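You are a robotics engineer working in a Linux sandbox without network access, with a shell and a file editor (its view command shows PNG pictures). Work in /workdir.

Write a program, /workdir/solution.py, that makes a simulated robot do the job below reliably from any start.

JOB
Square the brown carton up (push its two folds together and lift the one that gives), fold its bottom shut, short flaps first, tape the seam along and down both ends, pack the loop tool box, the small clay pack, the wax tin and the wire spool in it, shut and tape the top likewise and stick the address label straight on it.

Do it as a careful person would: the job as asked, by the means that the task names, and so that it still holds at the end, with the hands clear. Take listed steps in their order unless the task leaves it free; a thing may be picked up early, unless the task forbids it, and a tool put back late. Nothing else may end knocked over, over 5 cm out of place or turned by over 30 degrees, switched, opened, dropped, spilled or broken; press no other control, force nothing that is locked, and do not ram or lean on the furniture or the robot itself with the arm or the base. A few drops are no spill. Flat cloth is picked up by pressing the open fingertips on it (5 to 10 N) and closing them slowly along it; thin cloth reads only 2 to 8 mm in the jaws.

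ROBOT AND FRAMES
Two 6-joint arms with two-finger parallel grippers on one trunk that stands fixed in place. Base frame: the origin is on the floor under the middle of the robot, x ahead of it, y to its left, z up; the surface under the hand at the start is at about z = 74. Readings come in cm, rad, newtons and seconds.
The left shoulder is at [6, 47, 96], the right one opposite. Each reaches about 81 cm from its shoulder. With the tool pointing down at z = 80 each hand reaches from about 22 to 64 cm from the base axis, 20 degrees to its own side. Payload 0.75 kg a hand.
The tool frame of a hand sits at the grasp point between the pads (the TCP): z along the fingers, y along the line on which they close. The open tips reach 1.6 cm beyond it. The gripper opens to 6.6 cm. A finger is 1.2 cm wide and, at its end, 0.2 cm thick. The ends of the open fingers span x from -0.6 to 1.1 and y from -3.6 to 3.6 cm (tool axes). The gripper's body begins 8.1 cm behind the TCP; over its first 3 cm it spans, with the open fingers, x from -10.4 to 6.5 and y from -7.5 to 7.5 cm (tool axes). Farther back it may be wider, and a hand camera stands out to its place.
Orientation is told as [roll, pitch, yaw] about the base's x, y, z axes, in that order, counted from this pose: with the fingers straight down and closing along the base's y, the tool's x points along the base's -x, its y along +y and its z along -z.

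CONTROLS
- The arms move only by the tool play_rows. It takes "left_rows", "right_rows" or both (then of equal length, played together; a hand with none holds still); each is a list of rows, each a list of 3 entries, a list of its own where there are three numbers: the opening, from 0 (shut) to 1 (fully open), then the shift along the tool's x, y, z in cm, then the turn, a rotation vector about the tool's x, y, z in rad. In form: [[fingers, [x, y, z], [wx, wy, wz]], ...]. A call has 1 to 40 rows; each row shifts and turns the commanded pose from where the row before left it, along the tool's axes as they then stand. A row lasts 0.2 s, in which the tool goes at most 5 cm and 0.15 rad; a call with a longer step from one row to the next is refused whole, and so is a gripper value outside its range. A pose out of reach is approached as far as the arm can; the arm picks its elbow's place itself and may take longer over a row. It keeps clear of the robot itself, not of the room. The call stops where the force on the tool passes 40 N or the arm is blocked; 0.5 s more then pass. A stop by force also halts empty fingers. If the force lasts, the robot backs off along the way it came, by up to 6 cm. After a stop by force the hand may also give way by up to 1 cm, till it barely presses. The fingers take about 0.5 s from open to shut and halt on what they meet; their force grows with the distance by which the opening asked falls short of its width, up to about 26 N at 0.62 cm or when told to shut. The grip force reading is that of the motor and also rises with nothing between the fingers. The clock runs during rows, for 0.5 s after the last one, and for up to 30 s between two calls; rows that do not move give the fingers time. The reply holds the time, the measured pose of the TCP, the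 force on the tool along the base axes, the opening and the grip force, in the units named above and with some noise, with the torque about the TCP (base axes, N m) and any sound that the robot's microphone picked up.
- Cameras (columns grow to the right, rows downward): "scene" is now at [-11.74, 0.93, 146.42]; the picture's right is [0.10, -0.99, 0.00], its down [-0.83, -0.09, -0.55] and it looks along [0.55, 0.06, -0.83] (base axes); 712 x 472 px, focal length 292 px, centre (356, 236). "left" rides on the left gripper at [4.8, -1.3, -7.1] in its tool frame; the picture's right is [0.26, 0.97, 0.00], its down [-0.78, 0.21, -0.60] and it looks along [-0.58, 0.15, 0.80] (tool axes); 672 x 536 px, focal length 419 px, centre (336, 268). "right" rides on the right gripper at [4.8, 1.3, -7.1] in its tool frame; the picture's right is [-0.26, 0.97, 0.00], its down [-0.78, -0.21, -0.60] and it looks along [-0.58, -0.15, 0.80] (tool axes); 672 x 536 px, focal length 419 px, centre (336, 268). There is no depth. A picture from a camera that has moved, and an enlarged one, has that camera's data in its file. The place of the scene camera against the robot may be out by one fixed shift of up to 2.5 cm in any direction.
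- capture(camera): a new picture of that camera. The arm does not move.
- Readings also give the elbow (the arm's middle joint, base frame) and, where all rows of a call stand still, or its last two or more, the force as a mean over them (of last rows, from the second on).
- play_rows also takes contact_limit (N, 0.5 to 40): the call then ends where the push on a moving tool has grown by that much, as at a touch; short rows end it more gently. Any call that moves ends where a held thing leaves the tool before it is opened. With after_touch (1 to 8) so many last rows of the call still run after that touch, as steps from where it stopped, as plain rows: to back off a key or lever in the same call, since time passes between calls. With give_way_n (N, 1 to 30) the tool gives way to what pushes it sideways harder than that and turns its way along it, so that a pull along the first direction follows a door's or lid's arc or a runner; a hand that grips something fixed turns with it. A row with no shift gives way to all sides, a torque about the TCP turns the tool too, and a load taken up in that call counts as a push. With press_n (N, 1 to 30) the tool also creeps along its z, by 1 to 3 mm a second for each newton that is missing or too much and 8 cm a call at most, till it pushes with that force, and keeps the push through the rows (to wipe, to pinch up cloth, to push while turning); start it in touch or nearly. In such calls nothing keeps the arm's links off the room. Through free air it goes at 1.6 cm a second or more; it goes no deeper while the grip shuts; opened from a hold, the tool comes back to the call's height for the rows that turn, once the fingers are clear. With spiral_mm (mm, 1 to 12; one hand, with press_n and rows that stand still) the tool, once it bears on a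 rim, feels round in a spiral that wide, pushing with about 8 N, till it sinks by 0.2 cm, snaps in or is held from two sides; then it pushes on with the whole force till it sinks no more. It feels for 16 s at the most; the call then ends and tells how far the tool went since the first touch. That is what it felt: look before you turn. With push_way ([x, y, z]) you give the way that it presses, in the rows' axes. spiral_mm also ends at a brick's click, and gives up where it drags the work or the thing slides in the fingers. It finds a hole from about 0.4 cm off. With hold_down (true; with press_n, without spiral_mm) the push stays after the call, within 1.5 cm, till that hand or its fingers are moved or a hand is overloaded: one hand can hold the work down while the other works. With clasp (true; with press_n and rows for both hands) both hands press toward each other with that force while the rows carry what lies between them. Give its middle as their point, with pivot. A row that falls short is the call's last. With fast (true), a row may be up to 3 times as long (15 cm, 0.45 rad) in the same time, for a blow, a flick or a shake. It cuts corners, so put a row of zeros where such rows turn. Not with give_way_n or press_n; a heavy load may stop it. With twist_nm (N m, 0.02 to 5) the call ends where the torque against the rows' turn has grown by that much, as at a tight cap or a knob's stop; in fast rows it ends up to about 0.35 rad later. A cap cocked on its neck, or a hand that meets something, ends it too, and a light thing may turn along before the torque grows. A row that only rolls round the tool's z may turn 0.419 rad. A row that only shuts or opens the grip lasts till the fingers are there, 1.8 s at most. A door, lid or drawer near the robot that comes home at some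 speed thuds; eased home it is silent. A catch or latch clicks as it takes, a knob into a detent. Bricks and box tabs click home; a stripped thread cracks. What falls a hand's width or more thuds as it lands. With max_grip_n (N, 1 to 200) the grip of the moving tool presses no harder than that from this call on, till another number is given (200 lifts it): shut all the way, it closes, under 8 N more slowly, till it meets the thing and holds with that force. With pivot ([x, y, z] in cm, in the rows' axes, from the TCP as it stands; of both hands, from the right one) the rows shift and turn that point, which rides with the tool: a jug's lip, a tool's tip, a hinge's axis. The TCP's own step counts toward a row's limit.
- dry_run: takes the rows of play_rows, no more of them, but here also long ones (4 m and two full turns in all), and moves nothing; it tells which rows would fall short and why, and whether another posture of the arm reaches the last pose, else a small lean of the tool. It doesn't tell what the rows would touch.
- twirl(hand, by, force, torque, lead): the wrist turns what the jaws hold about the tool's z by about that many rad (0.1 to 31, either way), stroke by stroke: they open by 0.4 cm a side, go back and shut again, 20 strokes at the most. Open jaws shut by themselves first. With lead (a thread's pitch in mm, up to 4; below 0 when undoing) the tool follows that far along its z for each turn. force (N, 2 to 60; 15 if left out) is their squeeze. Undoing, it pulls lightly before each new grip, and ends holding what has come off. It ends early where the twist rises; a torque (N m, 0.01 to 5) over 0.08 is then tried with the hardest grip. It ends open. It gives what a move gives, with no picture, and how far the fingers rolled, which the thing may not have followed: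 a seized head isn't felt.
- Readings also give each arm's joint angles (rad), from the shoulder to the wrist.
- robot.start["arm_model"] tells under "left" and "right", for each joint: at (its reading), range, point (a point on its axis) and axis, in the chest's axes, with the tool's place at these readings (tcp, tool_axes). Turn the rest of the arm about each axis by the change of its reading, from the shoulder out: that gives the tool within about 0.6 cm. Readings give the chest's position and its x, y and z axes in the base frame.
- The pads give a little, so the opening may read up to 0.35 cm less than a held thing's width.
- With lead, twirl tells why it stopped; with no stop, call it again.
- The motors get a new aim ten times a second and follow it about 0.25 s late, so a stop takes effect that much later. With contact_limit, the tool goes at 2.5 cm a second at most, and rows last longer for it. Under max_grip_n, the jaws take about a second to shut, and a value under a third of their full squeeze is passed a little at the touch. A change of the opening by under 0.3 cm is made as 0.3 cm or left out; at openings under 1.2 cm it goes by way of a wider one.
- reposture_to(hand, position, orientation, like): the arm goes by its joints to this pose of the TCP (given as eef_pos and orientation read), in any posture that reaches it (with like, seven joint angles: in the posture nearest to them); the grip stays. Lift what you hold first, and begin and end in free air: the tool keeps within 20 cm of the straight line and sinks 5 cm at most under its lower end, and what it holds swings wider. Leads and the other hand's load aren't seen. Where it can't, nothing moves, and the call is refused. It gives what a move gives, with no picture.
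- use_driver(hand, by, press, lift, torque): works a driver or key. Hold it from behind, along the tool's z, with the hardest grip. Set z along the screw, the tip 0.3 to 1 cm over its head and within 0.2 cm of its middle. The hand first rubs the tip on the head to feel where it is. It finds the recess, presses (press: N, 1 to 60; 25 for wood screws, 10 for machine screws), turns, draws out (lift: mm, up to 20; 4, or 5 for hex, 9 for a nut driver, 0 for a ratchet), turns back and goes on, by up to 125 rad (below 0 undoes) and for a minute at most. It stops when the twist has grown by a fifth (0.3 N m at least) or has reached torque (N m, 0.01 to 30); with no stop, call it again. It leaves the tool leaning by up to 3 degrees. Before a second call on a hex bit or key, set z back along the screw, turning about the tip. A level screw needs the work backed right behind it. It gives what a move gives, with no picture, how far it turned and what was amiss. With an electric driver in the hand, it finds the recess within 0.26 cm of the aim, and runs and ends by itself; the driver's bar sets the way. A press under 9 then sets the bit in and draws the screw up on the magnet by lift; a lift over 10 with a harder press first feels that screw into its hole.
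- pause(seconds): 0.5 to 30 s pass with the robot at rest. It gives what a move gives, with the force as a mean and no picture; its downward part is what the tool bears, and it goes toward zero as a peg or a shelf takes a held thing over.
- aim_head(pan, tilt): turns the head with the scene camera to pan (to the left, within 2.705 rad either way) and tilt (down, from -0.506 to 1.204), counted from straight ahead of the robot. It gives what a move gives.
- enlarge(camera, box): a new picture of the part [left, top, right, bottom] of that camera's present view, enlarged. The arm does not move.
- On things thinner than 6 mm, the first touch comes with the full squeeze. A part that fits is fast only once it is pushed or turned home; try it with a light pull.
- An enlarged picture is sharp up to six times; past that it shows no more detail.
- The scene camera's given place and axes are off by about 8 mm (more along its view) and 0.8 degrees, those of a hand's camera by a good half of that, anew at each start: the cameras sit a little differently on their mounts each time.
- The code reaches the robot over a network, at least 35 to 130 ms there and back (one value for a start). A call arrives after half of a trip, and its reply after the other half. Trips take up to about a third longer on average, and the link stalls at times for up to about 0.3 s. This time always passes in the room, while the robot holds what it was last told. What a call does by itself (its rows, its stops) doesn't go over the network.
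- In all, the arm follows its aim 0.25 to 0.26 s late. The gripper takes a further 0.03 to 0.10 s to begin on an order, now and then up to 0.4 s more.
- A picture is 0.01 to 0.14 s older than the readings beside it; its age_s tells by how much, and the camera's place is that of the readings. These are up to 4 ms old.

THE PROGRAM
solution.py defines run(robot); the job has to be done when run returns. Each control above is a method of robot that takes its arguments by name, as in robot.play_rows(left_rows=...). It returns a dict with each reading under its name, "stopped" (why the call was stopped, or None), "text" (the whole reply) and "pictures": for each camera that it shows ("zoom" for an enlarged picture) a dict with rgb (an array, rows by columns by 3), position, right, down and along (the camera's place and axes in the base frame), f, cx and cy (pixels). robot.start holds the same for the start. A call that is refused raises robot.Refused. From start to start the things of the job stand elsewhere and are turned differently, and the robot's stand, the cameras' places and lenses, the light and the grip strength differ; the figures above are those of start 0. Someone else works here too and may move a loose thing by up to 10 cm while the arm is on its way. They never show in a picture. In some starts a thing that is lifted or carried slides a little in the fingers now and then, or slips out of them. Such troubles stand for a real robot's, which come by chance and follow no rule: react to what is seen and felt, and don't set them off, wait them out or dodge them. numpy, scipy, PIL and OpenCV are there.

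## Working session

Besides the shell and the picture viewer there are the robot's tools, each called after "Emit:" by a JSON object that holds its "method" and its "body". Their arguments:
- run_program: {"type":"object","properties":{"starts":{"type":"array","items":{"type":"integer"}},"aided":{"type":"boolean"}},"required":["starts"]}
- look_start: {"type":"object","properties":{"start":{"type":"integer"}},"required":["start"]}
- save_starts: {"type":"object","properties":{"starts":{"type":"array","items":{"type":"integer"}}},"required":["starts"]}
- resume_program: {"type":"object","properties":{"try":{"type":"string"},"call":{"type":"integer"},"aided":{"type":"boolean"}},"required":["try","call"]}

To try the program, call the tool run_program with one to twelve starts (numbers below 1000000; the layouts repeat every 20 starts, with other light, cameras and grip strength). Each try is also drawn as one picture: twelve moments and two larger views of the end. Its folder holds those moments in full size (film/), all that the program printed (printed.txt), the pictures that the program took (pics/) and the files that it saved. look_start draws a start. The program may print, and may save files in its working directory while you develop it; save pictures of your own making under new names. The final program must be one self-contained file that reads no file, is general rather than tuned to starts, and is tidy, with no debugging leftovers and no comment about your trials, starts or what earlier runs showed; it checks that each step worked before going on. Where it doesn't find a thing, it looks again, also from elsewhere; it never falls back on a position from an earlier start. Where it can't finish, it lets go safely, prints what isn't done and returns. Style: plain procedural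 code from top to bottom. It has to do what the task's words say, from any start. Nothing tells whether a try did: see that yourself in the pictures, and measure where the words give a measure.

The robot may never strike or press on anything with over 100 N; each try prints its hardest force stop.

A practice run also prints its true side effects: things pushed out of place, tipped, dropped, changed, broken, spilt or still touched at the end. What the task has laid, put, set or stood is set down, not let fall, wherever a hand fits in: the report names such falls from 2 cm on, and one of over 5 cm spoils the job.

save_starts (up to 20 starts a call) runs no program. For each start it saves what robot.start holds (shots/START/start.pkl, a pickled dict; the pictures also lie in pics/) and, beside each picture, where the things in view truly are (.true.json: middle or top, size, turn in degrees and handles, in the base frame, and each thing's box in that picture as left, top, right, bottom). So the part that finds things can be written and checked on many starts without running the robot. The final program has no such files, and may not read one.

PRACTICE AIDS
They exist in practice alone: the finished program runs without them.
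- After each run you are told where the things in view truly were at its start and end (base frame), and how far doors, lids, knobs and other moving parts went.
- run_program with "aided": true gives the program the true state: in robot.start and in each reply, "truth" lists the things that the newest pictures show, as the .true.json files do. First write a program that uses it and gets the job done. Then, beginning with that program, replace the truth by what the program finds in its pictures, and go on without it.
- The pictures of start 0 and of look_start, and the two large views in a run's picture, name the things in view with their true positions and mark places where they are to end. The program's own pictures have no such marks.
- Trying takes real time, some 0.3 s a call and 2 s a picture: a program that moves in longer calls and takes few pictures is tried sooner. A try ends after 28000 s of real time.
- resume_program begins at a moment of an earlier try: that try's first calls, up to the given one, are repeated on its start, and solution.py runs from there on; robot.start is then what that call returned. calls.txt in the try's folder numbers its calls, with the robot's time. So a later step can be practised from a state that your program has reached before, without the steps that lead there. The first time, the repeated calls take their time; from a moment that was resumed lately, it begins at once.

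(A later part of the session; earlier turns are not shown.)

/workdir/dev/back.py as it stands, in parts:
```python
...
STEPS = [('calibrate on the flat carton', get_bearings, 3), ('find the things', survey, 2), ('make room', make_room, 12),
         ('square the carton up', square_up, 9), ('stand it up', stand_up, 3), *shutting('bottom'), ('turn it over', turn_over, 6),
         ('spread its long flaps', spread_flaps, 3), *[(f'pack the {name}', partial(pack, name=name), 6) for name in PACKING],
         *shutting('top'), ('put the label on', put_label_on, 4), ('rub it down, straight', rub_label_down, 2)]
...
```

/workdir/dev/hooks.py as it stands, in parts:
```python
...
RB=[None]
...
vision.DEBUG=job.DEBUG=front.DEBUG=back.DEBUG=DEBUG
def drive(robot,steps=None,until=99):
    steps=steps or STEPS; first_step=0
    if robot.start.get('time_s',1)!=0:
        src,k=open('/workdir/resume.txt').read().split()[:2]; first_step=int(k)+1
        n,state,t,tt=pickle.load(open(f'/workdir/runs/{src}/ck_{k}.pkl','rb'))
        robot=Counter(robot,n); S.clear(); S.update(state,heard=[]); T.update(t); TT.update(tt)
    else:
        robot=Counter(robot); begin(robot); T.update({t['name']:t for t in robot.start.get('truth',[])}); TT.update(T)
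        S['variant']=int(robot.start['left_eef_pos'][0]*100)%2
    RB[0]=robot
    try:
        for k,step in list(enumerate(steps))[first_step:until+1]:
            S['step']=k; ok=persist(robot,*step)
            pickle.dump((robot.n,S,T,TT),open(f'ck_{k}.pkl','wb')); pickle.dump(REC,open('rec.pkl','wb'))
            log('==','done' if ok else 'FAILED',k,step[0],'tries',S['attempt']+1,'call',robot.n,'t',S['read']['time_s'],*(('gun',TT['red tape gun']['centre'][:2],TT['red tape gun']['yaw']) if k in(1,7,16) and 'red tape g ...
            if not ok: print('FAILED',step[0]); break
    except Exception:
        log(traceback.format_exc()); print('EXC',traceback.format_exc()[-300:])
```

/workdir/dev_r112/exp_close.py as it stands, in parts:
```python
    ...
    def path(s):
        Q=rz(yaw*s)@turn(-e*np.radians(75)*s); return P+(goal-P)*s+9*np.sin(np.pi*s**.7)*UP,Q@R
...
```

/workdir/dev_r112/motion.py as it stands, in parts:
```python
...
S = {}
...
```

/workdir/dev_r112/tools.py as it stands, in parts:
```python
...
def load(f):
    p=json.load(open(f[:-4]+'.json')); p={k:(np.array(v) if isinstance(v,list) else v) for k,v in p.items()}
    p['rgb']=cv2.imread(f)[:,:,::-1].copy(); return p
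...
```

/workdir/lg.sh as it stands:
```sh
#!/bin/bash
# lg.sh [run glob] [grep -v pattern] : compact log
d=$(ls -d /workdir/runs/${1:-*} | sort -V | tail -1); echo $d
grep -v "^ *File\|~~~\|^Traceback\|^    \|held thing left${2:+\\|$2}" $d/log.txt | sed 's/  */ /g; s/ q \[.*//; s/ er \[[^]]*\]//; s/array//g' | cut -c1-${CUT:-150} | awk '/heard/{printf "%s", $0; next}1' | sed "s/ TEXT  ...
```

```bash
cd /workdir; for s in 31 33 34 37 38 39 40 42 45 47 48 56; do echo "--- $s $(grep -m1 -o 'tape \[-1.6.*' runs/113_start$s/log.txt | awk '{print $NF}') $(grep ' tape wall' runs/113_start$s/log.txt | head -1 | awk '{print $NF}')"; CUT=400 TAIL=1000 ./lg.sh 113_start$s | grep -v "carton\|gun 0\|clasp" | grep "tape wall\|tint\|tape cut\|tape down\|done 7\|done 16" | sed 's/ F \[.*w / w /; s/\[[0-9]*\] //g; s/\[[0-9]*\]//g; s/note tint//; s/tape //; s/== done//; s/call.*//' | tr '\n' '|' | sed 's/ \([0-9]*\) tape the/\n&/g; s/tries [0-9] |/&\n/g' | cut -c1-420 | head -4; done
```

```text
--- 31  24.9
 rip, rip, ripwall r [ 0.9 -0.3 4.7] w 2.41|down r [2.4 0.1 2.8] w 2.2| rip, ripwall r [18.3 0.1 7.1] w 2.7|cut r [26.6 0.4 -6.9] w 2.7| [4. 3.9 3.9 3.9 3.9 4. 3.9 4. 4. ]| [2.6 2.8 2.9]| [3.8 3.7 3.8]| 7 the bottom tries 1 |
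 rip, snap, rip, snap, rip, ripwall r [ 0.9 -0.5 4.7] w 2.41| ripdown r [ 2.5 -0.1 2.2] w 2.2| rip, ripwall r [18.4 0. 8.5] w 2.81| snap, ripcut r [26.2 0.3 -6.5] w 2.66| [4. 3.8 3.8 3.8 3.8 3.8 3.9 3.9 4.1]| [2.9 2.7 3. ]| [3.9 4.1 4. ]| 16 the top tries 1 |
--- 33  32.9
 rip, rip, ripwall r [ 1.2 -0.2 5.2] w 2.37|down r [2.5 0.2 2.6] w 2.17|wall r [22.6 -0.1 -3.2] w 2.49|wall r [22.7 0.5 -3.3] w 2.51| rip, ripwall r [22.5 -0.6 -3.2] w 2.49|cut r [24.4 -0.4 -5.7] w 2.51| [ 3.8 -0.1 -0.2 -0.1 -0.1 -0. -0.1 -0.1 0. ]| [2.5 2.4 2.7]| [3.5 3.8 3.7]| rip, ripwall r [ 1.7 -0.2 5.8] w 2.3| ripdown r [2.4 0.1 1.8] w 2.17| rip, ripwall r [23. -0.1 -3.8] w 2.53|cut r [24.9 0.3 -6.1] w 2.55| [3
 rip, snap, rip, snap, rip, ripwall r [ 1.8 -0.5 5.6] w 2.34| ripdown r [ 2.5 -0.2 1.8] w 2.17| rip, rip, snap, ripwall r [23.7 0. -4.1] w 2.58| ripcut r [25.4 0.3 -6.1] w 2.58| [3.7 3.7 3.7 3.8 3.7 3.8 3.8 3.7 3.9]| [2.8 2.5 2.6]| [3.6 3.6 3.5]| 16 the top tries 1 |
--- 34  33.1
 rip, rip, ripwall r [ 2.2 -0.2 6.5] w 2.2|down r [ 2.2 -0. 2. ] w 2.17| rip, ripwall r [22.5 -0. -3. ] w 2.48|cut r [23.8 0.1 -5.9] w 2.45| [3.9 3.8 3.8 3.7 3.8 3.8 3.9 3.8 3.9]| [2.2 2.6 2.4]| [4. 3.8 3.9]| 7 the bottom tries 1 |
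 rip, snap, rip, snap, rip, ripwall r [ 2.4 -0.4 6.7] w 2.17| ripdown r [2.4 0.1 2.2] w 2.17| rip, snap, ripwall r [23.8 -0.1 -4.5] w 2.62| ripcut r [25.5 0.2 -6. ] w 2.59| [3.7 3.7 3.7 3.6 3.8 3.8 3.9 3.8 3.9]| [1.9 2.3 2.1]| [3.8 3.5 3.9]| 16 the top tries 1 |
--- 37  22.3
 rip, ripwall r [ 1.4 -0.1 5.2] w 2.36| ripdown r [2.6 0.3 2.7] w 2.18| rip, ripwall r [18.1 0.3 9.7] w 2.86|cut r [25.9 0.3 -6.6] w 2.65| [3.5 3.4 3.4 3.3 3.4 3.4 3.4 3.4 3.4]| [2.1 1.9 1.6]| [3.5 3.4 3.3]| 7 the bottom tries 1 |
wall r [-2.6 -0.3 1.7] w 2.87|down r [ 1.2 -0.6 0.5] w 2.31| rip, snap, rip, snap, rip, ripwall r [1.8 0.1 6. ] w 2.3|down r [2.5 0.7 2.4] w 2.18|wall r [18.4 0.3 9.3] w 3.08| rip, snap, ripwall r [ 2.2 -0. 5.9] w 2.31|down r [3.2 0.9 3.1] w 2.19|
--- 38  21.6
 rip, ripwall r [ 0.7 -0.2 4.4] w 2.46| ripdown r [2.5 0.1 2.2] w 2.18| ripwall r [18.6 0. 7.3] w 2.78|cut r [26.1 0.3 -6.7] w 2.66| [ 3.4 -0. -0.2 -0.1 -0.1 -0. -0.1 -0.1 -0. ]| [0.1 1.8 1.8]| [3.1 3.1 3.3]| ripwall r [1.1 0.1 5.3] w 2.39|down r [2.5 0.3 2.2] w 2.18| ripwall r [18.4 0.2 9.3] w 2.88|cut r [26.5 0.3 -6.9] w 2.71| [ 3.3 -0.1 -0.1 3.3 3.2 3.2 3.3 3.4 3.4]| [1.7 1.6 1.7]| [3.3 3.3 3.2]| rip, ripwall r [ 
--- 39  22.0
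 rip, ripwall r [ 1.8 -0.2 6.3] w 2.3| ripdown r [2.4 0.2 2.5] w 2.19| rip, ripwall r [18.1 0.2 9.3] w 2.89|cut r [25. 0.3 -6.1] w 2.59| [3.7 3.7 3.7 3.7 3.7 3.8 3.8 3.8 3.8]| [2.3 2.5 2.6]| [3.8 3.9 3.6]| 7 the bottom tries 1 |
 rip, snap, rip, snap, rip, snapwall r [ 2.1 -0.2 6.3] w 2.27|down r [2.5 0.2 2.2] w 2.19|wall r [18.6 0.2 9.4] w 3.02| ripwall r [18.5 0.7 9.7] w 2.97|cut r [26.3 1. -6.4] w 2.7| [-0.1 -0.1 -0.2 -0.2 -0.1 -0.1 -0.1 -0.2 0.4]| [ 0.1 -0.1 0.9]| [ 0. -0.1 3.6]| rip, snap, rip, snapwall r [ 2.4 -0.6 6.4] w 2.24|down r [2.5 0.1 2.3] w 2.19|wall r [18.6 0.2 9.3] w 3.0|wall r [18.5 0.8 9.7] w 3.05| rip, snap, ripwall r [18
--- 40  24.7
 rip, ripwall r [ 0.8 -0.1 4.8] w 2.43| ripdown r [2.2 0.1 2.4] w 2.18| rip, ripwall r [18.5 0.1 6.7] w 2.69|cut r [26.3 0.3 -6.7] w 2.69| [3.7 3.6 3.6 3.6 3.6 3.5 3.7 3.6 3.8]| [2.1 2.3 2.1]| [3.6 3.6 3.6]| 7 the bottom tries 1 |
 rip, snapwall r [1.8 0.1 6.3] w 2.3|down r [2.5 0.3 1.9] w 2.18| rip, rip, snap, ripwall r [18.5 0.1 8.2] w 2.85|cut r [26.9 0.4 -6.5] w 2.75| [-0.1 -0.1 -0. -0.1 -0.1 -0.1 -0.1 -0.1 0.3]| [2.3 2.2 2.3]| [0. 0.1 2. ]| rip, snap, rip, snap, rip, ripwall r [ 1. -0.5 4.7] w 2.4| ripdown r [2.5 0. 2.4] w 2.18| ripwall r [18.4 0.1 8.6] w 2.82| snap, ripcut r [25.7 0.5 -6.3] w 2.66| [3.6 3.5 3.5 3.6 3.6 3.7 3.7 3.6 3.8]| 
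--- 42  33.1
 rip, ripwall r [ 2.5 -0.1 6.9] w 2.17| ripdown r [2.6 0.1 2.2] w 2.17| rip, ripwall r [22.8 -0.1 -3.8] w 2.52|cut r [24. 0.3 -5.9] w 2.47| [3.6 3.6 3.8 3.5 3.7 3.7 3.7 3.6 3.8]| [2.1 2. 1.9]| [3.6 3.3 3.5]| 7 the bottom tries 1 |
 rip, ripwall r [ 2.6 -0.3 6.7] w 2.17| ripdown r [ 2.4 -0.2 1.7] w 2.17| rip, snap, ripwall r [24.2 -0. -4.8] w 2.67| ripcut r [25.2 0.3 -5.6] w 2.54| [3.7 3.6 3.6 3.6 3.7 3.5 3.6 3.7 3.9]| [1.8 1.9 2. ]| [3.6 3.7 3.3]| 16 the top tries 1 |
--- 45  27.0
 rip, ripwall r [ 2.4 -0.4 6.9] w 2.18| ripdown r [2.6 0. 2.6] w 2.16| ripwall r [18.1 0.3 7.1] w 2.74|cut r [24.2 0.3 -5.8] w 2.46| [3.7 3.5 3.5 3.6 3.5 3.5 3.7 3.8 3.7]| [1.9 2.1 1.9]| [4. 3.8 3.9]| 7 the bottom tries 1 |
 rip, snap, rip, ripwall r [ 2.4 -0.1 6.8] w 2.16| ripdown r [2.6 0.5 2.9] w 2.16| rip, snap, ripwall r [18.3 0.1 8.1] w 2.83|cut r [26.7 0.1 -6.1] w 2.66| [3.6 3.6 3.7 3.6 3.6 3.6 3.6 3.6 3.7]| [2.1 1.8 1.8]| [3.8 3.8 3.6]| 16 the top tries 1 |
--- 47  32.9
 rip, ripwall r [ 2.3 -0.5 6.6] w 2.22| ripdown r [ 2.3 -0.1 1.7] w 2.17| rip, ripwall r [23. -0.1 -4.1] w 2.54|cut r [24.5 0.1 -6.1] w 2.53| [3.2 3.2 3.1 3.2 3.1 3.3 3.2 3.1 3.3]| [1.4 1.5 1.7]| [3. 3. 3.1]| 7 the bottom tries 1 |
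 rip, ripwall r [2.6 0.2 7. ] w 2.19| ripdown r [2.5 0.5 1.7] w 2.17| rip, snap, ripwall r [24.5 -0.2 -5.2] w 2.69| ripcut r [25.9 0. -5.7] w 2.61| [3.2 3.2 3.1 3.1 3.1 3.2 3.3 3.2 3.2]| [1.7 1.5 1.6]| [2.8 2.7 2.8]| 16 the top tries 1 |
--- 48  33.3
 rip, ripwall r [ 2.2 -0.4 6.2] w 2.26| ripdown r [ 2.5 -0.2 1.8] w 2.18| rip, ripwall r [22.6 0. -3.3] w 2.51|cut r [24.5 0.3 -6. ] w 2.53| [3.5 3.4 3.4 3.4 3.7 3.5 3.5 3.6 3.7]| [1.9 1.9 1.8]| [3.4 3.4 3.6]| 7 the bottom tries 1 |
 rip, ripwall r [ 2. -0.8 6. ] w 2.29| ripdown r [ 2.4 -0.1 1.9] w 2.18| rip, rip, snap, ripwall r [23.5 -0. -4.2] w 2.59|cut r [25.2 0.3 -6. ] w 2.59| [3.6 3.3 3.5 3.5 3.5 3.4 3.5 3.5 3.7]| [1.7 1.5 1.5]| [3.4 3.4 3.5]| 16 the top tries 1 |
--- 56  32.5
 rip, ripwall r [ 2.4 -0.2 6.9] w 2.19| ripdown r [ 2.5 -0.1 1.7] w 2.16| rip, ripwall r [23.1 0.2 -4.3] w 2.57|cut r [24.4 0.5 -6. ] w 2.51| [3.5 3.5 3.5 3.5 3.4 3.6 3.6 3.6 3.7]| [2.1 2.1 1.9]| [3.4 3.5 3.6]| 7 the bottom tries 1 |
 rip, ripwall r [ 2.5 -0.3 6.7] w 2.16| ripdown r [ 2.5 -0.1 1.6] w 2.16| rip, rip, snap, ripwall r [23.8 -0.1 -4.6] w 2.62| ripcut r [24.9 0.2 -5.6] w 2.51| [3.5 3.5 3.5 3.6 3.6 3.5 3.5 3.6 3.7]| [2.3 2.2 2.2]| [3.4 3.7 3.4]| 16 the top tries 1 |
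```

```bash
cd /workdir; cat dev/dbg.py; ls runs/113_start38; sed -n 1,200p dev/vision.py | grep -n "^[A-Z_, ]* = " 
```

```text
import pickle,json,os,sys,traceback
import numpy as np
from vision import *
np.set_printoptions(precision=2,suppress=True,linewidth=200)
def force(h): return np.array(S['read'][h+'_contact_force'])
class Counter:
    def __init__(s,robot,n=0): s._r=robot; s.n=n; s.start=robot.start; s.Refused=robot.Refused
    def __getattr__(s,name):
        f=getattr(s._r,name)
        def g(**k):
            s.n+=1
            try: r=f(**k)
            except s.Refused as e: log(f'  [{s.n}] REFUSED',name,str(e)[:150]); raise
            if 'truth' in r: T.clear(); T.update({t['name']:t for t in r['truth']}); TT.update(T)
            if r.get('stopped'): log(f'  [{s.n}] STOP',r['stopped'][:150])
            extra=[l for l in r['text'].split('\n') if l and not l.startswith(('left_','right_','time_s','chest','head pan','right joints','left joints','stopped','stops so','taken')) and 'times; it has' not in l and 'the force is the mean' not in l]
            if extra and name!='dry_run': log(f'  [{s.n}] TEXT',extra)
            if name=='play_rows':
                REC.append((s.n,S.get('step'),*[(tip(h),S[h]['aim'][0]+S[h]['aim'][1]@TIP,np.array(r[h+'_contact_force']),r[h+'_width']) for h in HANDS if not note(r) is None]))
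            return r
        return g
T={}; TT={}; REC=[]
_log=[None]
def log(*a):
    if _log[0] is None: _log[0]=open('log.txt','w')
    print(*a,file=_log[0],flush=True)
def st(tag,*hands):
    for h in hands or HANDS:
        p,R=pose(h); a=S[h]['aim']
        log(tag,h[0],'tip',tip(h).round(1),'e',(p-a[0]).round(1),'er',np.degrees(rotvec(R@a[1].T)).round(0),'F',force(h).round(0),'w',width(h),'q',joints(h).round(1))
def keep(p,name):
    os.makedirs('s',exist_ok=True)
    cv2.imwrite(f's/{name}.png',p['rgb'][:,:,::-1]); pickle.dump(({k:v for k,v in p.items() if k!='rgb'},dict(T),{k:S.get(k) for k in ('carton','stance','things','station')}),open(f's/{name}.pkl','wb'))
def fetch(f):
    p,t,*s=pickle.load(open(f[:-4]+'.pkl','rb')); p['rgb']=cv2.imread(f)[:,:,::-1].copy(); p['T']=t; p['S']=s and s[0]; return p
calls.txt
ck_0.pkl
ck_1.pkl
ck_2.pkl
ck_3.pkl
ck_4.pkl
ck_5.pkl
ck_6.pkl
ck_7.pkl
film
film.png
log.txt
o
pics
printed.txt
rec.pkl
s
solution.py
3:LENGTH, WIDTH, WALL, SHORT_WALL, FLAP, BOARD = 22.0, 15.0, 9.6, 8.8, 7.62, 0.35
4:LENS = {'left': vec(4.8, -1.3, -7.1), 'right': vec(4.8, 1.3, -7.1)}
5:FACING = {'left': axes([-0.58, 0.15, 0.8], x=[0.26, 0.97, 0]), 'right': axes([-0.58, -0.15, 0.8], x=[-0.26, 0.97, 0])}
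```

```bash
cd /workdir; grep -v "^ *File" runs/113_start38/log.txt | awk '/== done 6/{p=1} p' | grep "TEXT" | cut -c1-260 | sed -n 1,24p; grep -n "heard" runs/113_start38/calls.txt | head -3; sed -n 362,372p runs/113_start38/calls.txt | cut -c1-200; PYTHONPATH=dev python3 -c "
import pickle,numpy as np
np.set_printoptions(precision=1,suppress=True,linewidth=200)
R=pickle.load(open('runs/113_start38/rec.pkl','rb'))
for r in R:
    if 364<=r[0]<=392 or 459<=r[0]<=480: print(r[0],r[3][0],(r[3][0]-r[3][1]),r[3][2],r[3][3],'L',r[2][2])
"
```

```text
  [366] TEXT ['heard: rip, rip']
  [368] TEXT ['heard: rip']
  [380] TEXT ['heard: snap']
  [390] TEXT ['heard: rip']
  [392] TEXT ['heard: snap']
  [460] TEXT ['heard: rip']
  [465] TEXT ['heard: snap']
  [473] TEXT ['heard: rip']
  [474] TEXT ['heard: rip']
  [475] TEXT ['heard: rip']
  [476] TEXT ['heard: rip']
  [477] TEXT ['heard: rip']
  [479] TEXT ['heard: rip']
  [484] TEXT ['heard: rip']
  [487] TEXT ['heard: snap']
  [552] TEXT ['heard: rip, rip']
  [553] TEXT ['heard: rip']
  [560] TEXT ['heard: snap']
362 784.9 s play_rows
363 785.8 s play_rows
364 787.4 s play_rows
365 788.9 s play_rows
366 793.2 s play_rows
367 796.8 s play_rows
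368 798.4 s play_rows
369 799.9 s play_rows
370 801.5 s play_rows
371 803.1 s play_rows
372 804.8 s play_rows
364 [ 40.  -36.1 101.3] [-0.1 -0.  -0. ] [  0.4  -0.8 -11.9] 2.18 L [-0.2  0.3 17. ]
365 [ 39.9 -35.5 101.6] [-0.1 -0.   0.3] [-3.  -4.  -0.7] 2.18 L [-0.2  0.5 17.1]
366 [ 39.8 -34.9 108.4] [-0.1  0.3 -0. ] [ 0.8  2.  -9.4] 2.46 L [-1.4  1.  17. ]
367 [ 36.8 -19.9 113.9] [-0.2 -0.2  0.4] [-1.7 -6.  -4.9] 2.18 L [ 0.2  0.6 16.9]
368 [ 36.7 -20.  112.9] [-0.2 -0.2  1. ] [ 1.7 -1.3 12.3] 2.18 L [ 1.2 -6.8 14.3]
369 [ 36.5 -18.  112.9] [-0.  -0.4  1. ] [ 0.5 -6.2 10.8] 2.18 L [ 2.8 -5.9 17.4]
370 [ 36.  -15.7 112.8] [ 0.  -0.4  0.9] [ 1.  -6.4 10. ] 2.18 L [ 0.7 -4.4 15.9]
371 [ 35.4 -13.5 112.7] [-0.  -0.4  0.8] [ 1.1 -6.5  9. ] 2.18 L [ 0.1 -2.8 17.1]
372 [ 35.5 -13.4 112.7] [-0.  -0.4  0.9] [ 0.4 -6.2  8.9] 2.18 L [-2.1  1.2 -2.6]
373 [ 35.4 -13.3 112.7] [-0.1 -0.2  0.8] [ 0.4 -4.3  7.6] 2.18 L [ 3.1 -4.7 -0.6]
374 [ 35.4 -13.3 112.7] [-0.  -0.2  0.8] [ 0.2 -3.9  8. ] 2.18 L [-7.2  3.3 -1.1]
375 [ 35.4 -13.3 112.7] [-0.  -0.2  0.8] [ 1.3 -2.6  8. ] 2.18 L [-5.2  4.9  0.1]
376 [ 35.4 -13.3 112.7] [-0.  -0.2  0.8] [ 2.  -3.2  8.1] 2.18 L [ 1.5 -1.6  1.9]
377 [ 35.4 -13.3 112.7] [-0.  -0.2  0.8] [ 1.  -2.8  8.6] 2.18 L [ 1.6 -1.5  1.5]
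378 [ 35.5 -13.3 112.7] [-0.  -0.2  0.8] [ 1.5 -1.5  6.5] 2.18 L [ 3.3 -2.7 15. ]
379 [ 35.1 -11.1 112.7] [-0.1 -0.3  0.3] [ 0.8 -6.3  6.8] 2.18 L [ 2.5 -2.9 15.3]
380 [ 34.8  -8.9 112.6] [-0.  -0.3  0.3] [ 1.5 -5.4  5.8] 2.18 L [ 3.3 -1.3 15.9]
381 [ 34.6  -6.6 112.7] [ 0.  -0.2  0.3] [-0.9 -6.2  4.8] 2.18 L [ 2.4 -1.6 15.6]
382 [ 34.   -4.5 112.6] [-0.  -0.2  0.2] [-1.  -6.6  5.7] 2.18 L [ 2.1 -1.  16.5]
383 [ 33.7  -2.3 112.4] [-0.1 -0.1  0.1] [ 0.7 -5.8  4.4] 2.18 L [ 1.  -1.4 16.8]
384 [ 33.3  -0.1 112.3] [-0.1 -0.1 -0. ] [-0.1 -6.9  4. ] 2.18 L [ 0.8 -1.  15.5]
385 [ 31.2  11.1 111.4] [-0.2 -0.   0.8] [ -0.4 -10.6  -5.3] 2.18 L [ 1.2 -0.5 15.6]
386 [ 30.6  14.9 108.2] [-0.1 -0.   0.9] [ -0.4 -13.1  -3.8] 2.18 L [ 0.5 -0.6 15.3]
387 [ 30.2  16.1 104.6] [-0.1  0.   1. ] [ -0.6 -13.7  -3.9] 2.18 L [ 0.3 -0.7 15.2]
388 [ 30.2  16.4 103.3] [-0.   0.1  0.9] [ -0.4 -12.7  -3.6] 2.18 L [-0.3  0.2 16. ]
389 [ 30.   16.5 103.3] [-0.1  0.1  0.9] [ -0.6 -11.1  -3.3] 2.18 L [-2.3  1.2 18.7]
390 [29.9 16.2 98.2] [-0.3  0.4 -0.9] [-3.1 11.9 -4.8] 2.78 L [ 0.5  0.7 19.7]
391 [ 31.5   9.8 103.5] [ 0.2  0.1 -0.1] [ 1.7 10.6 -6.2] 2.66 L [ 1.1  0.7 18.8]
392 [ 31.8   9.4 106.2] [ 0.2  0.1 -0.4] [ 0.2 -0.4 -7.7] 2.5 L [ 1.1 -0.2 19.2]
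459 [ 41.3 -35.3 101.2] [ 0.1  0.  -0.2] [-0.9 -2.1 -6.5] 2.18 L [ 0.6  1.1 18.3]
460 [ 41.3 -34.9 108.7] [ 0.1  0.2 -0.1] [-0.7  0.8 -9.5] 2.39 L [-0.9  0.4 18.1]
461 [ 37.7 -19.8 113.9] [-0.2 -0.1  0.4] [-2.  -6.2 -5.1] 2.18 L [-0.8  0.6 17.6]
462 [ 37.7 -19.9 112.9] [-0.1 -0.1  1. ] [ 0.1 -1.3 13.7] 2.18 L [ 1.5 -4.8 15.2]
463 [ 37.4 -17.9 112.9] [-0.  -0.3  1. ] [-0.7 -7.  11.3] 2.18 L [ 0.6 -2.5 15.4]
464 [ 36.8 -15.6 112.8] [ 0.  -0.3  0.9] [-1.2 -7.  11.2] 2.18 L [ 1.3 -1.5 17.3]
465 [ 36.2 -13.4 112.8] [ 0.1 -0.3  0.9] [-1.  -7.6 10.8] 2.18 L [ 0.3 -0.9 17.3]
466 [ 36.2 -13.4 112.7] [ 0.  -0.2  0.8] [-0.6 -6.7  9.9] 2.18 L [ 0.9 -0.8 -1.8]
467 [ 36.2 -13.4 112.8] [ 0.  -0.2  0.9] [ 0.  -5.3  9.9] 2.18 L [ 4.3 -5.6  0.6]
468 [ 36.2 -13.3 112.8] [ 0.1 -0.2  0.9] [ 0.4 -3.6  9.3] 2.18 L [-4.7  3.7 -1.2]
469 [ 36.3 -13.3 112.8] [ 0.1 -0.1  0.9] [ 0.7 -3.1  9.6] 2.18 L [-5.7  4.6  0. ]
470 [ 36.3 -13.3 112.8] [ 0.1 -0.1  0.9] [ 0.6 -3.9  9.7] 2.18 L [-5.3  4.7  0.9]
471 [ 36.3 -13.3 112.8] [ 0.1 -0.1  0.9] [ 0.6 -2.8 10.2] 2.18 L [1.1 0.  1.8]
472 [ 36.3 -13.3 112.8] [ 0.1 -0.1  0.9] [ 0.7 -3.2  9.3] 2.18 L [ 1.7 -1.2 13.6]
473 [ 35.8 -11.2 112.8] [ 0.1 -0.3  0.4] [ 0.  -6.1  6.4] 2.18 L [ 1.8 -2.  15.3]
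474 [ 35.4  -9.  112.7] [ 0.1 -0.3  0.3] [ 0.  -6.3  7.6] 2.18 L [ 1.  -1.  14.9]
475 [ 35.1  -6.7 112.7] [ 0.1 -0.2  0.3] [ 0.9 -6.2  6.9] 2.18 L [ 1.4 -0.5 15.1]
476 [ 34.6  -4.5 112.7] [ 0.2 -0.2  0.3] [ 1.2 -6.2  5.7] 2.18 L [ 1.1 -1.3 14.7]
477 [ 34.1  -2.4 112.6] [ 0.1 -0.2  0.2] [ 0.8 -6.9  5.7] 2.18 L [ 1.3 -1.2 16.6]
478 [ 33.6  -0.1 112.4] [ 0.  -0.1  0. ] [-0.4 -6.2  5.5] 2.18 L [-0.6  0.  16.5]
479 [ 31.1  11.  111.3] [-0.1  0.   0.7] [-1.3 -9.8 -3.8] 2.18 L [ 0.7 -0.6 14.4]
480 [ 30.3  14.9 108. ] [-0.1  0.2  0.7] [ 0.1 -4.4 -3.9] 2.18 L [ 0.9 -0.9 14.6]
```

```bash
cd /workdir; cat > /tmp/sn.py <<'E'
import re,sys,pickle,numpy as np
for d in sys.argv[1:]:
    L=open(d+'/log.txt').read().split('\n'); R={r[0]:r for r in pickle.load(open(d+'/rec.pkl','rb'))}
    heard={int(m[1]):''.join(w[0].upper() for w in m[2].split(', ')) for l in L for m in [re.match(r"\s*\[(\d+)\] TEXT \['heard: ([^']*)'",l)] if m}
    downs=[int(m[1]) for l in L for m in [re.match(r'\[(\d+)\] tape down',l)] if m]
    ends=[int(m[1]) for l in L for m in [re.match(r'\[(\d+)\] tape \[22',l)] if m]
    for a in downs:
        b=min([e for e in ends if a<e<a+25],default=None)
        calls=[a,a+1,a+2,a+3]+(list(range(b-5,b+1)) if b else [])
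        print(d[-7:],a,heard.get(a-2,'-').ljust(7),' '.join((heard.get(c,'-')+(f'{R[c][3][2][2]:.0f}' if c in R else '')).ljust(4) for c in calls))
E
python3 /tmp/sn.py runs/113_start* ; python3 /tmp/sn.py runs/112_start* 
```

```text
start31 391 RRR     -15  R13  R11  R10  R5   R4   R5   R5   R4   R2  
start31 746 RSRSRR  R13  -11  R12  R12  R8   R7   R7   R7   R8   R6  
start33 251 RRR     -17  -13  -12  -12  -7   S8   -8   -8   -6   -6  
start33 333 RR      R12  R9   R8   R8   R7   R8   R7   R6   R6   R5  
start33 667 RSRSRR  R10  R8   R9   R10  R8   R5   R7   R7   R6   R-1 
start34 300 RRR     -12  R9   R9   R8   R6   R6   R6   R6   R6   R5  
start34 636 RSRSRR  R14  R12  R11  R12  R6   R6   R7   R7   R7   R7  
start37 402 RR      R17  R13  R12  R11  R6   R5   R4   R5   R5   R4  
start37 779 -       -1   --3  --3  -   
start37 836 RSRSRR  -21  R18  -17  R16  R13  R14  R13  R12  R12  R12 
start37 929 RSR     -27  -23  -21  -16 
start38 368 RR      R12  -11  -10  -9   -7   S6   -5   -6   -4   -4  
start38 462 R       -14  -11  -11  S11  R6   R8   R7   R6   R6   -6  
start39 295 RR      R15  R12  R12  R11  R6   R7   R6   R6   R7   R6  
start39 633 RSRSRS  -14  -12  -10  -13  -6   -6   -6   -7   -7   -7  
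start39 716 RSRS    -15  -13  -13  -13  -7   -7   -6   -8   -6   -7  
start40 321 RR      R15  R11  R11  R10  R6   R5   R5   R6   R4   R3  
start40 718 RS      -12  -10  -9   -9   R6   -7   -5   -6   -6   S1  
start40 796 RSRSRR  R12  R11  R12  R11  R5   R4   R6   R5   R6   R5  
start42 296 RR      R12  R10  R9   R8   R7   R6   R4   R4   R4   R2  
start42 637 RR      R10  R8   R8   R7   R6   R6   R6   R6   R6   R6  
start45 451 RR      R15  -12  R12  R12  R7   R6   R6   R7   R8   R7  
start45 789 RSRR    R20  -17  R16  R16  R6   R7   R7   R8   R7   R7  
start47 369 RR      R11  R7   R7   R7   R7   R6   R5   R6   R5   R6  
start47 725 RR      R17  R13  R13  R13  R13  R12  R12  RR12 R12  R11 
start48 340 RR      R9   -7   R8   R7   R6   R6   R6   R6   R6   R5  
start48 677 RR      R11  R10  R10  R9   R8   R6   R6   R6   R5   R6  
start56 312 RR      R11  R8   R6   R6   R6   R7   R6   R6   R6   R4  
start56 659 RR      R9   R8   R7   R7   R7   R6   R6   R4   R6   R0  
start30 290 RR      R12  R9   R8   R8   R5   R6   R6   R6   R4   R6  
start30 372 RR      R9   R6   R7   R5   R6   R5   R5   R5   R5   R6  
start30 702 RR      R8   R8   R7   R7   R7   R7   R7   R7   R6   R4  
start31 356 RR      R12  R9   R9   R9   R6   R5   R6   RR5  R5   R4  
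start31 434 RR      R14  R10  R10  R12  R6   R6   R6   RR6  R6   R4  
start31 513 -       -17  -13  -14  -13  -7   -7   -7   -6   -5   -6  
start32 303 RR      R16  R11  R12  R10  R7   R6   R5   R6   R4   R4  
start32 410 RR      R18  R12  R13  R13  R12  R12  R10  R12  R10  R8  
start32 492 RR      R18  -15  R15  R13  R11  R12  R10  R12  R11  R10 
start32 861 RSRSRR  R13  R12  R9   R12  R6   R6   R8   R7   R8   R1  
start33 254 RR      R12  R8   R9   R7   R6   R4   R5   R4   R4   R2  
start35 291 RR      R12  R8   R10  R7   R6   R5   R5   R4   R6   R5  
start35 633 RR      R14  R11  R9   R10  R7   R7   R6   R6   R6   R6  
start36 308 RR      R11  R8   R6   R7   R6   R7   R4   R4   R2   R3  
start36 639 RR      R10  R9   RR10 R9   R8   R8   R7   R5   R8   R7  
start38 290 RR      R13  R9   R9   R6   R4   R4   R4   R4   R4   R3  
start38 394 RR      R15  R12  R11  R11  R11  R10  R10  R11  R10  R8  
start38 499 RR      -18  -14  -14  -14  S10  -10  -11  -10  -10  -9  
start39 490 R       R14  R10  R11  R11  R6   R6   R5   R6   R6   R7  
start39 577 R       R16  -13  R12  R12  R8   R7   R6   R8   R7   R7  
start39 665 R       R17  -11  R11  R11  R9   R8   R8   R9   R9   R8  
start44 331 RR      R17  R12  R12  R13  R9   R9   R7   R7   R8   R6  
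start44 672 RR      R14  R12  R12  R10  R7   R7   R8   R8   R6   R7  
start48 300 RR      R9   R7   R6   R5   R6   R5   R5   R4   R6   R5  
```

```bash
cd /workdir; python3 - <<'E'
s=open('dev/hooks.py').read()
s=s.replace("""        src,k=open('/workdir/resume.txt').read().split()[:2]; first_step=int(k)+1
        n,state,t,tt=pickle.load(open(f'/workdir/runs/{src}/ck_{k}.pkl','rb'))
""","""        cks=[(int(k),pickle.load(open(f'/workdir/runs/{src}/ck_{k}.pkl','rb'))) for src,k,*_ in map(str.split,open('/workdir/resume.txt').read().strip().split('\\n'))]
        k,(n,state,t,tt)=min(cks,key=lambda c:abs(c[1][1]['read']['time_s']-robot.start['time_s'])); first_step=k+1
""")
s=s.replace("def drive(robot,steps=None,until=99):","def drive(robot,steps=None,until=99,count=99,**more):")
s=s.replace("    RB[0]=robot\n","    RB[0]=robot; S.update(more); until=min(until,first_step+count-1)\n")
open('dev/hooks.py','w').write(s)
E
printf "113_start33 6\n113_start38 6\n113_start39 15\n113_start37 15\n" > resume.txt
grep -h "== done 6 " runs/113_start3[38]/log.txt; grep -h "== done 15 " runs/113_start3[79]/log.txt
cat > solution.py <<'E'
import sys; sys.path.insert(0,'/workdir/dev')
from hooks import *
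def run(robot): drive(robot,[(a,b,1) for a,b,c in STEPS],count=1,film=1)
E
grep -n "def shows_tape" -A22 dev/vision.py
```

```text
== done 6 fold the bottom's long flaps tries 1 call 223 t 505.3
== done 6 fold the bottom's long flaps tries 1 call 337 t 744.4
== done 15 fold the top's long flaps tries 1 call 744 t 1490.2
== done 15 fold the top's long flaps tries 1 call 602 t 1271.6
517:def shows_tape(shot, points, across):
518-    """Whether the card is clearly more orange at each of some points than to both sides of it."""
519-    def tint(offsets):
520-        u, v = np.moveaxis(project(shot, points[:, None] + np.outer(offsets, across)) - 0.5, 2, 0)
521-        red, blue = (map_coordinates(shot['rgb'][..., k].astype(float), [v, u], order=1) for k in (0, 2))
522-        return np.median((red - blue) / (red + blue + 10), axis=1)
523-
524-    DEBUG(None, 'note', 'tint', 10 * (tint(np.linspace(-1.2, 1.2, 9)) - tint((-6, -5, -4, 4, 5, 6))))
525-    return (tint(np.linspace(-1.2, 1.2, 9)) - tint((-6, -5, -4, 4, 5, 6)) > 0.12).all()
526-
527-
528-def DEBUG(robot, *a, **k): pass
```

Emit:
{"method": "resume_program", "body": {"try": "113_start33", "call": 223, "aided": true}}

```text
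start 33: the program ran to its end; ended at 667 s after 87 calls; force stops 0; side effects: none; picture: runs/114_start33/film.png
truly, at the start (base frame, cm): brown carton middle [42.2, -6.5, 74.2], turned -59.0 degrees; loop tool box middle [55.9, 34.5, 75.2], turned 171.0 degrees; brown carton inside top [38.6, -8.6, 81.8], turned -59.0 degrees; small clay pack middle [44.7, 14.4, 75.6], turned 60.0 degrees; wax tin middle [33.1, 19.7, 75.3], turned -53.0 degrees; wire spool middle [32.7, 39.3, 75.7], turned 145.0 degrees; address label middle [60.5, 21.2, 81.5], turned -94.0 degrees; brown carton left bottom flap middle [33.3, -7.7, 74.8], turned to 0.0 degrees (shut 90.0, open 0.0); brown carton left wall middle [40.4, -3.5, 74.8], turned to 2.0 degrees (shut 90.0, open 0.0); brown carton front bottom flap middle [34.8, -10.9, 74.2], turned to 0.0 degrees (shut 90.0, open 0.0); brown carton left top flap middle [47.5, 0.7, 74.8], turned to 0.0 degrees (shut 90.0, open 0.0); brown carton front top flap middle [49.6, -2.1, 74.2], turned to 0.0 degrees (shut 90.0, open 0.0); lid middle [46.0, 47.5, 84.6], turned -90.0 degrees; brown carton back bottom flap middle [42.4, -23.8, 75.1], turned to 0.0 degrees (shut 90.0, open 0.0); brown carton back wall middle [49.8, -19.4, 75.1], turned to 178.0 degrees (shut 90.0, open 0.0); shellac tub middle [46.0, 47.5, 79.4], turned -90.0 degrees
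truly, at the end (base frame, cm): brown carton middle [26.9, -13.7, 86.4], turned -73.0 degrees; loop tool box middle [55.9, 34.5, 75.2], turned 171.0 degrees; brown carton inside top [34.2, -11.5, 90.6], turned -73.0 degrees; small clay pack middle [45.0, 14.8, 75.6], turned 61.0 degrees; wax tin middle [33.1, 19.7, 75.3], turned -53.0 degrees; wire spool middle [32.7, 39.3, 75.7], turned 145.0 degrees; address label middle [60.5, 21.2, 81.5], turned -94.0 degrees; lid middle [46.0, 47.5, 84.6], turned -90.0 degrees; lid middle [46.0, -67.0, 84.6], turned -90.0 degrees; shellac tub middle [46.0, 47.5, 79.4], turned -90.0 degrees; clay slip tub middle [46.0, -67.0, 79.4], turned -90.0 degrees; brown carton right wall middle [37.6, -22.5, 86.4], turned to 87.4 degrees (shut 90.0, open 0.0); brown carton right bottom flap middle [36.6, -18.8, 90.2], turned to 99.1 degrees (shut 90.0, open 0.0)
truly, parts that move: brown carton left bottom flap turns from 90 (shut) to 0 (open) degrees: 0 at the start, -1.1 to 159.2 on the way, 97.5 at the end; brown carton left wall turns from 90 (shut) to 0 (open) degrees: 2 at the start, 2 to 135 on the way, 87.4 at the end; brown carton front bottom flap turns from 90 (shut) to 0 (open) degrees: 0 at the start, -26.1 to 90.6 on the way, 90.5 at the end; brown carton left top flap turns from 90 (shut) to 0 (open) degrees: 0 at the start, 0 to 1.4 on the way, 1.2 at the end; brown carton front top flap turns from 90 (shut) to 0 (open) degrees: 0 at the start, -0.4 to 3 on the way, 0.2 at the end; brown carton back bottom flap turns from 90 (shut) to 0 (open) degrees: 0 at the start, -26 to 90.6 on the way, 90.5 at the end; brown carton back wall turns from 90 (shut) to 0 (open) degrees: 178 at the start, 45 to 178 on the way, 92.6 at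 the end; brown carton back top flap turns from 90 (shut) to 0 (open) degrees: 0 at the start, -2 to 1.7 on the way, 0 at the end
```

Emit:
{"method": "resume_program", "body": {"try": "113_start39", "call": 602, "aided": true}}

```text
start 39: the program ran to its end; ended at 1444 s after 94 calls; force stops 0; side effects: none; picture: runs/115_start39/film.png
truly, at the start (base frame, cm): loop tool box middle [62.6, 32.0, 75.2], turned 79.0 degrees; brown carton inside top [44.1, -5.1, 81.8], turned -126.0 degrees; small clay pack middle [45.7, 31.7, 75.6], turned 161.0 degrees; wax tin middle [28.1, 27.8, 75.3], turned 97.0 degrees; wire spool middle [31.7, 13.7, 75.7], turned 171.0 degrees; address label middle [53.5, 15.0, 81.5], turned -76.0 degrees; brown carton back bottom flap middle [31.7, -14.6, 75.1], turned to 0.0 degrees (shut 90.0, open 0.0); brown carton front bottom flap middle [40.5, -2.5, 74.2], turned to 0.0 degrees (shut 90.0, open 0.0); brown carton back wall middle [38.7, -19.7, 75.1], turned to 178.0 degrees (shut 90.0, open 0.0); brown carton left bottom flap middle [42.9, 0.1, 74.8], turned to 0.0 degrees (shut 90.0, open 0.0); lid middle [41.0, 47.5, 84.6], turned -90.0 degrees; brown carton left wall middle [49.6, -4.7, 74.8], turned to 2.0 degrees (shut 90.0, open 0.0); shellac tub middle [41.0, 47.5, 79.4], turned -90.0 degrees; brown carton back top flap middle [45.7, -24.8, 75.1], turned to 0.0 degrees (shut 90.0, open 0.0); label feeder middle [56.0, 15.7, 77.7], turned -76.0 degrees; brown carton front top flap middle [54.5, -12.7, 74.2], turned to 0.0 degrees (shut 90.0, open 0.0)
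truly, at the end (base frame, cm): brown carton middle [42.0, -8.7, 79.0], turned -72.0 degrees; wax tin middle [31.6, -12.2, 79.2], turned -173.0 degrees; wire spool middle [38.6, -9.8, 78.8], turned -121.0 degrees; address label middle [53.5, 15.0, 81.5], turned -76.0 degrees; lid middle [41.0, 47.5, 84.6], turned -90.0 degrees; lid middle [41.0, -67.0, 84.6], turned -90.0 degrees; shellac tub middle [41.0, 47.5, 79.4], turned -90.0 degrees; clay slip tub middle [41.0, -67.0, 79.4], turned -90.0 degrees; red tape gun middle [45.6, -42.8, 76.9], turned 6.0 degrees
truly, parts that move: brown carton back bottom flap turns from 90 (shut) to 0 (open) degrees: 0 at the start, -27 to 90.6 on the way, 90 at the end; brown carton front bottom flap turns from 90 (shut) to 0 (open) degrees: 0 at the start, -24.4 to 90.9 on the way, 90 at the end; brown carton back wall turns from 90 (shut) to 0 (open) degrees: 178 at the start, 45 to 178 on the way, 91.6 at the end; brown carton left bottom flap turns from 90 (shut) to 0 (open) degrees: 0 at the start, -1.1 to 162 on the way, 89.7 at the end; brown carton left wall turns from 90 (shut) to 0 (open) degrees: 2 at the start, 2 to 135 on the way, 88.4 at the end; brown carton back top flap turns from 90 (shut) to 0 (open) degrees: 0 at the start, -45.5 to 90.5 on the way, 53.3 at the end; brown carton front top flap turns from 90 (shut) to 0 (open) degrees: 0 at the start, -46.6 to 90.8 on the way, 53.6 at the end; brown carton left top flap turns from 90 (shut) to 0 (open) degrees: 0 at the start, 0 to 162.9 on the way, 97.8 at the end
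FAILED tape the top
```

```bash
cd /workdir; for r in 114 115; do CUT=260 ./lg.sh ${r}_* | grep -v "carton \[.* 0\.[0-9][0-9] [01]\.\|gun 0" | sed 's/ F \[.*w / w /; s/ carton \[[^]]*\] [-0-9.]*//' ; done; ls runs/115_start39/o
```

```text
/workdir/runs/114_start33
[250] tape [ -1.6 -4.5 -32. ] r [-1.5 0. -4.3] w 2.17
 true gun [-13.2 -0.9 5.3] 103.0 roll [-11.9 -0.9 1.3] handle [-16.8 -0.9 14.1] tilt 89 tcp [-14. 0.3 9.9]
 [252] rip, rip[252] tape wall r [ 1.3 -0.2 5.5] w 2.35
 true gun [-12. -0.9 12.3] 99.0 roll [-9.2 -1.1 9.4] handle [-16.6 -1. 20.6] tilt 90 tcp [-13.6 0.2 17.2]
 [255] rip[255] tape down r [2.3 0.3 2.6] w 2.17
 true gun [-1.4 -0.5 16.1] -49.0 roll [-2.4 -0.9 13.4] handle [ 1.4 -1. 25.2] tilt 94 tcp [ 1.3 0.2 21.5]
 [257] rip [258] rip [259] rip[259] tape [9. 1.2 7. ] r [8.9 0. 2.4] w 2.17
 true gun [ 5.2 -0.7 16. ] -68.0 roll [ 4.2 -1.1 13.3] handle [ 8.1 -0.9 25.1] tilt 91 tcp [ 8. -0. 21.3]
 [269] rip [270] rip [271] rip [272] rip [273] rip [274] rip[274] tape [22.2 1.2 7. ] r [22.5 -0. 1.2] w 2.17
 true gun [19. -0.2 15.6] -86.0 roll [17.8 -0.9 12.8] handle [21.7 -0.1 24.7] tilt 89 tcp [21.6 0.4 20.9]
[279] tape [24.4 -2. 55. ] r [24.5 -0. -1.8] w 2.17
 true gun [32.5 -0. 10.5] -80.0 roll [29.9 -0.9 9.5] handle [41. 0.2 14.7] tilt 89 tcp [38.3 0.4 12.2]
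 [282] rip, rip[282] tape wall r [22.6 -0. -3.5] w 2.51
 true gun [31.8 0. 7.5] -79.0 roll [28.9 -0.8 8.9] handle [40.6 0.1 11. ] tilt 88 tcp [37.8 0.3 8.9]
[284] tape cut r [24.4 0.2 -5.9] w 2.51
 true gun [27. 0.2 8.3] -80.0 roll [23.8 -0.7 8. ] handle [32.7 0.3 15.8] tilt 90 tcp [31.4 0.6 12.5]
[302] note tint [3.8 3.7 3.7 3.7 3.7 3.8 3.8 3.9 3.9]
[305] note tint [2.5 2.5 2.1]
[309] note tint [3.7 3.6 3.9]
== done 7 tape the bottom tries 1 call 310 t 666.7 gun [49.9, -43.3] 6.0
/workdir/runs/115_start39
[629] tape [ -1.6 -4.5 -32. ] r [-1.7 0.1 -4.5] w 2.19
 true gun [-13.3 0.2 4.9] 103.0 roll [-12.1 -0.8 1. ] handle [-16.9 0.2 13.7] tilt 90 tcp [-14.2 0.4 9.6]
 [631] rip, snap, rip, snap, rip, snap[631] tape wall r [ 2.2 -0.4 6.4] w 2.27
 true gun [-10.9 0.5 12. ] 95.0 roll [-9. -1.2 9.4] handle [-16.1 -0.4 19.9] tilt 94 tcp [-13.4 0.1 17.1]
[634] tape down r [2.5 0.2 2.2] w 2.19
 true gun [-0.9 0.4 16. ] -34.0 roll [-2.2 -1. 13.1] handle [ 1.8 -0.6 25. ] tilt 96 tcp [ 1.5 0.1 21.2]
[638] tape [9. 1.2 7. ] r [9. 0. 2.3] w 2.19
 true gun [ 5.6 0.3 16. ] -35.0 roll [ 4.4 -1.1 13.2] handle [ 8.5 -0.8 25. ] tilt 97 tcp [ 8.2 -0. 21.3]
[654] tape [22.2 1.2 7. ] r [21.6 0. 1.6] w 2.21
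 true gun [18.6 0.8 16.2] -41.0 roll [17.4 -0.9 13.3] handle [22. -0.4 25. ] tilt 98 tcp [21.4 0.4 21.2]
[659] tape [24.4 -2. 55. ] r [24.6 -0. -2. ] w 2.19
 true gun [32.6 0.7 10.2] -68.0 roll [29.8 -0.9 9.4] handle [41.1 -0.4 14.3] tilt 95 tcp [38.3 0.3 12.1]
[662] tape wall r [18.5 0.1 9.3] w 3.0
 true gun [32.1 1. 7.2] -66.0 roll [29.1 -0.9 10.3] handle [40.5 -0.7 11.3] tilt 90 tcp [38. 0.1 9.3]
[665] tape wall r [18.5 0.7 9.7] w 3.0
 true gun [32. 1.2 7.3] -70.0 roll [29.1 -0.3 10.5] handle [40.4 0.1 11.3] tilt 88 tcp [38. 0.7 9.4]
 [668] rip, snap, rip[668] tape wall r [18.4 -0.4 9.5] w 2.94
 true gun [31.6 0. 7. ] -72.0 roll [29. -1.4 10.2] handle [40.4 -0.8 10.8] tilt 87 tcp [37.8 -0.3 8.9]
[670] tape cut r [28.3 -0.4 -6.3] w 2.81
 true gun [28. -0.1 7.8] -63.0 roll [24.2 -1.5 8.4] handle [32.7 -1.1 16. ] tilt 93 tcp [31.8 -0.5 13. ]
[688] note tint [-0.1 -0.1 -0.3 -0.2 -0.1 -0.1 -0.1 -0.2 0. ]
[691] note tint [2. 2.5 2.3]
[695] note tint [-0. 0. 3.6]
== FAILED 16 tape the top tries 1 call 696 t 1444.4 gun [45.6, -42.8] 6.0
0605_carton.jpg
0611_carton.jpg
0614_gun.jpg
0617_gun.jpg
0630_t.jpg
0632_t.jpg
0635_t.jpg
0639_t.jpg
0655_t.jpg
0660_t.jpg
0663_t.jpg
0666_t.jpg
0669_t.jpg
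0671_t.jpg
0687_carton.jpg
0691_pic.jpg
0695_pic.jpg
```

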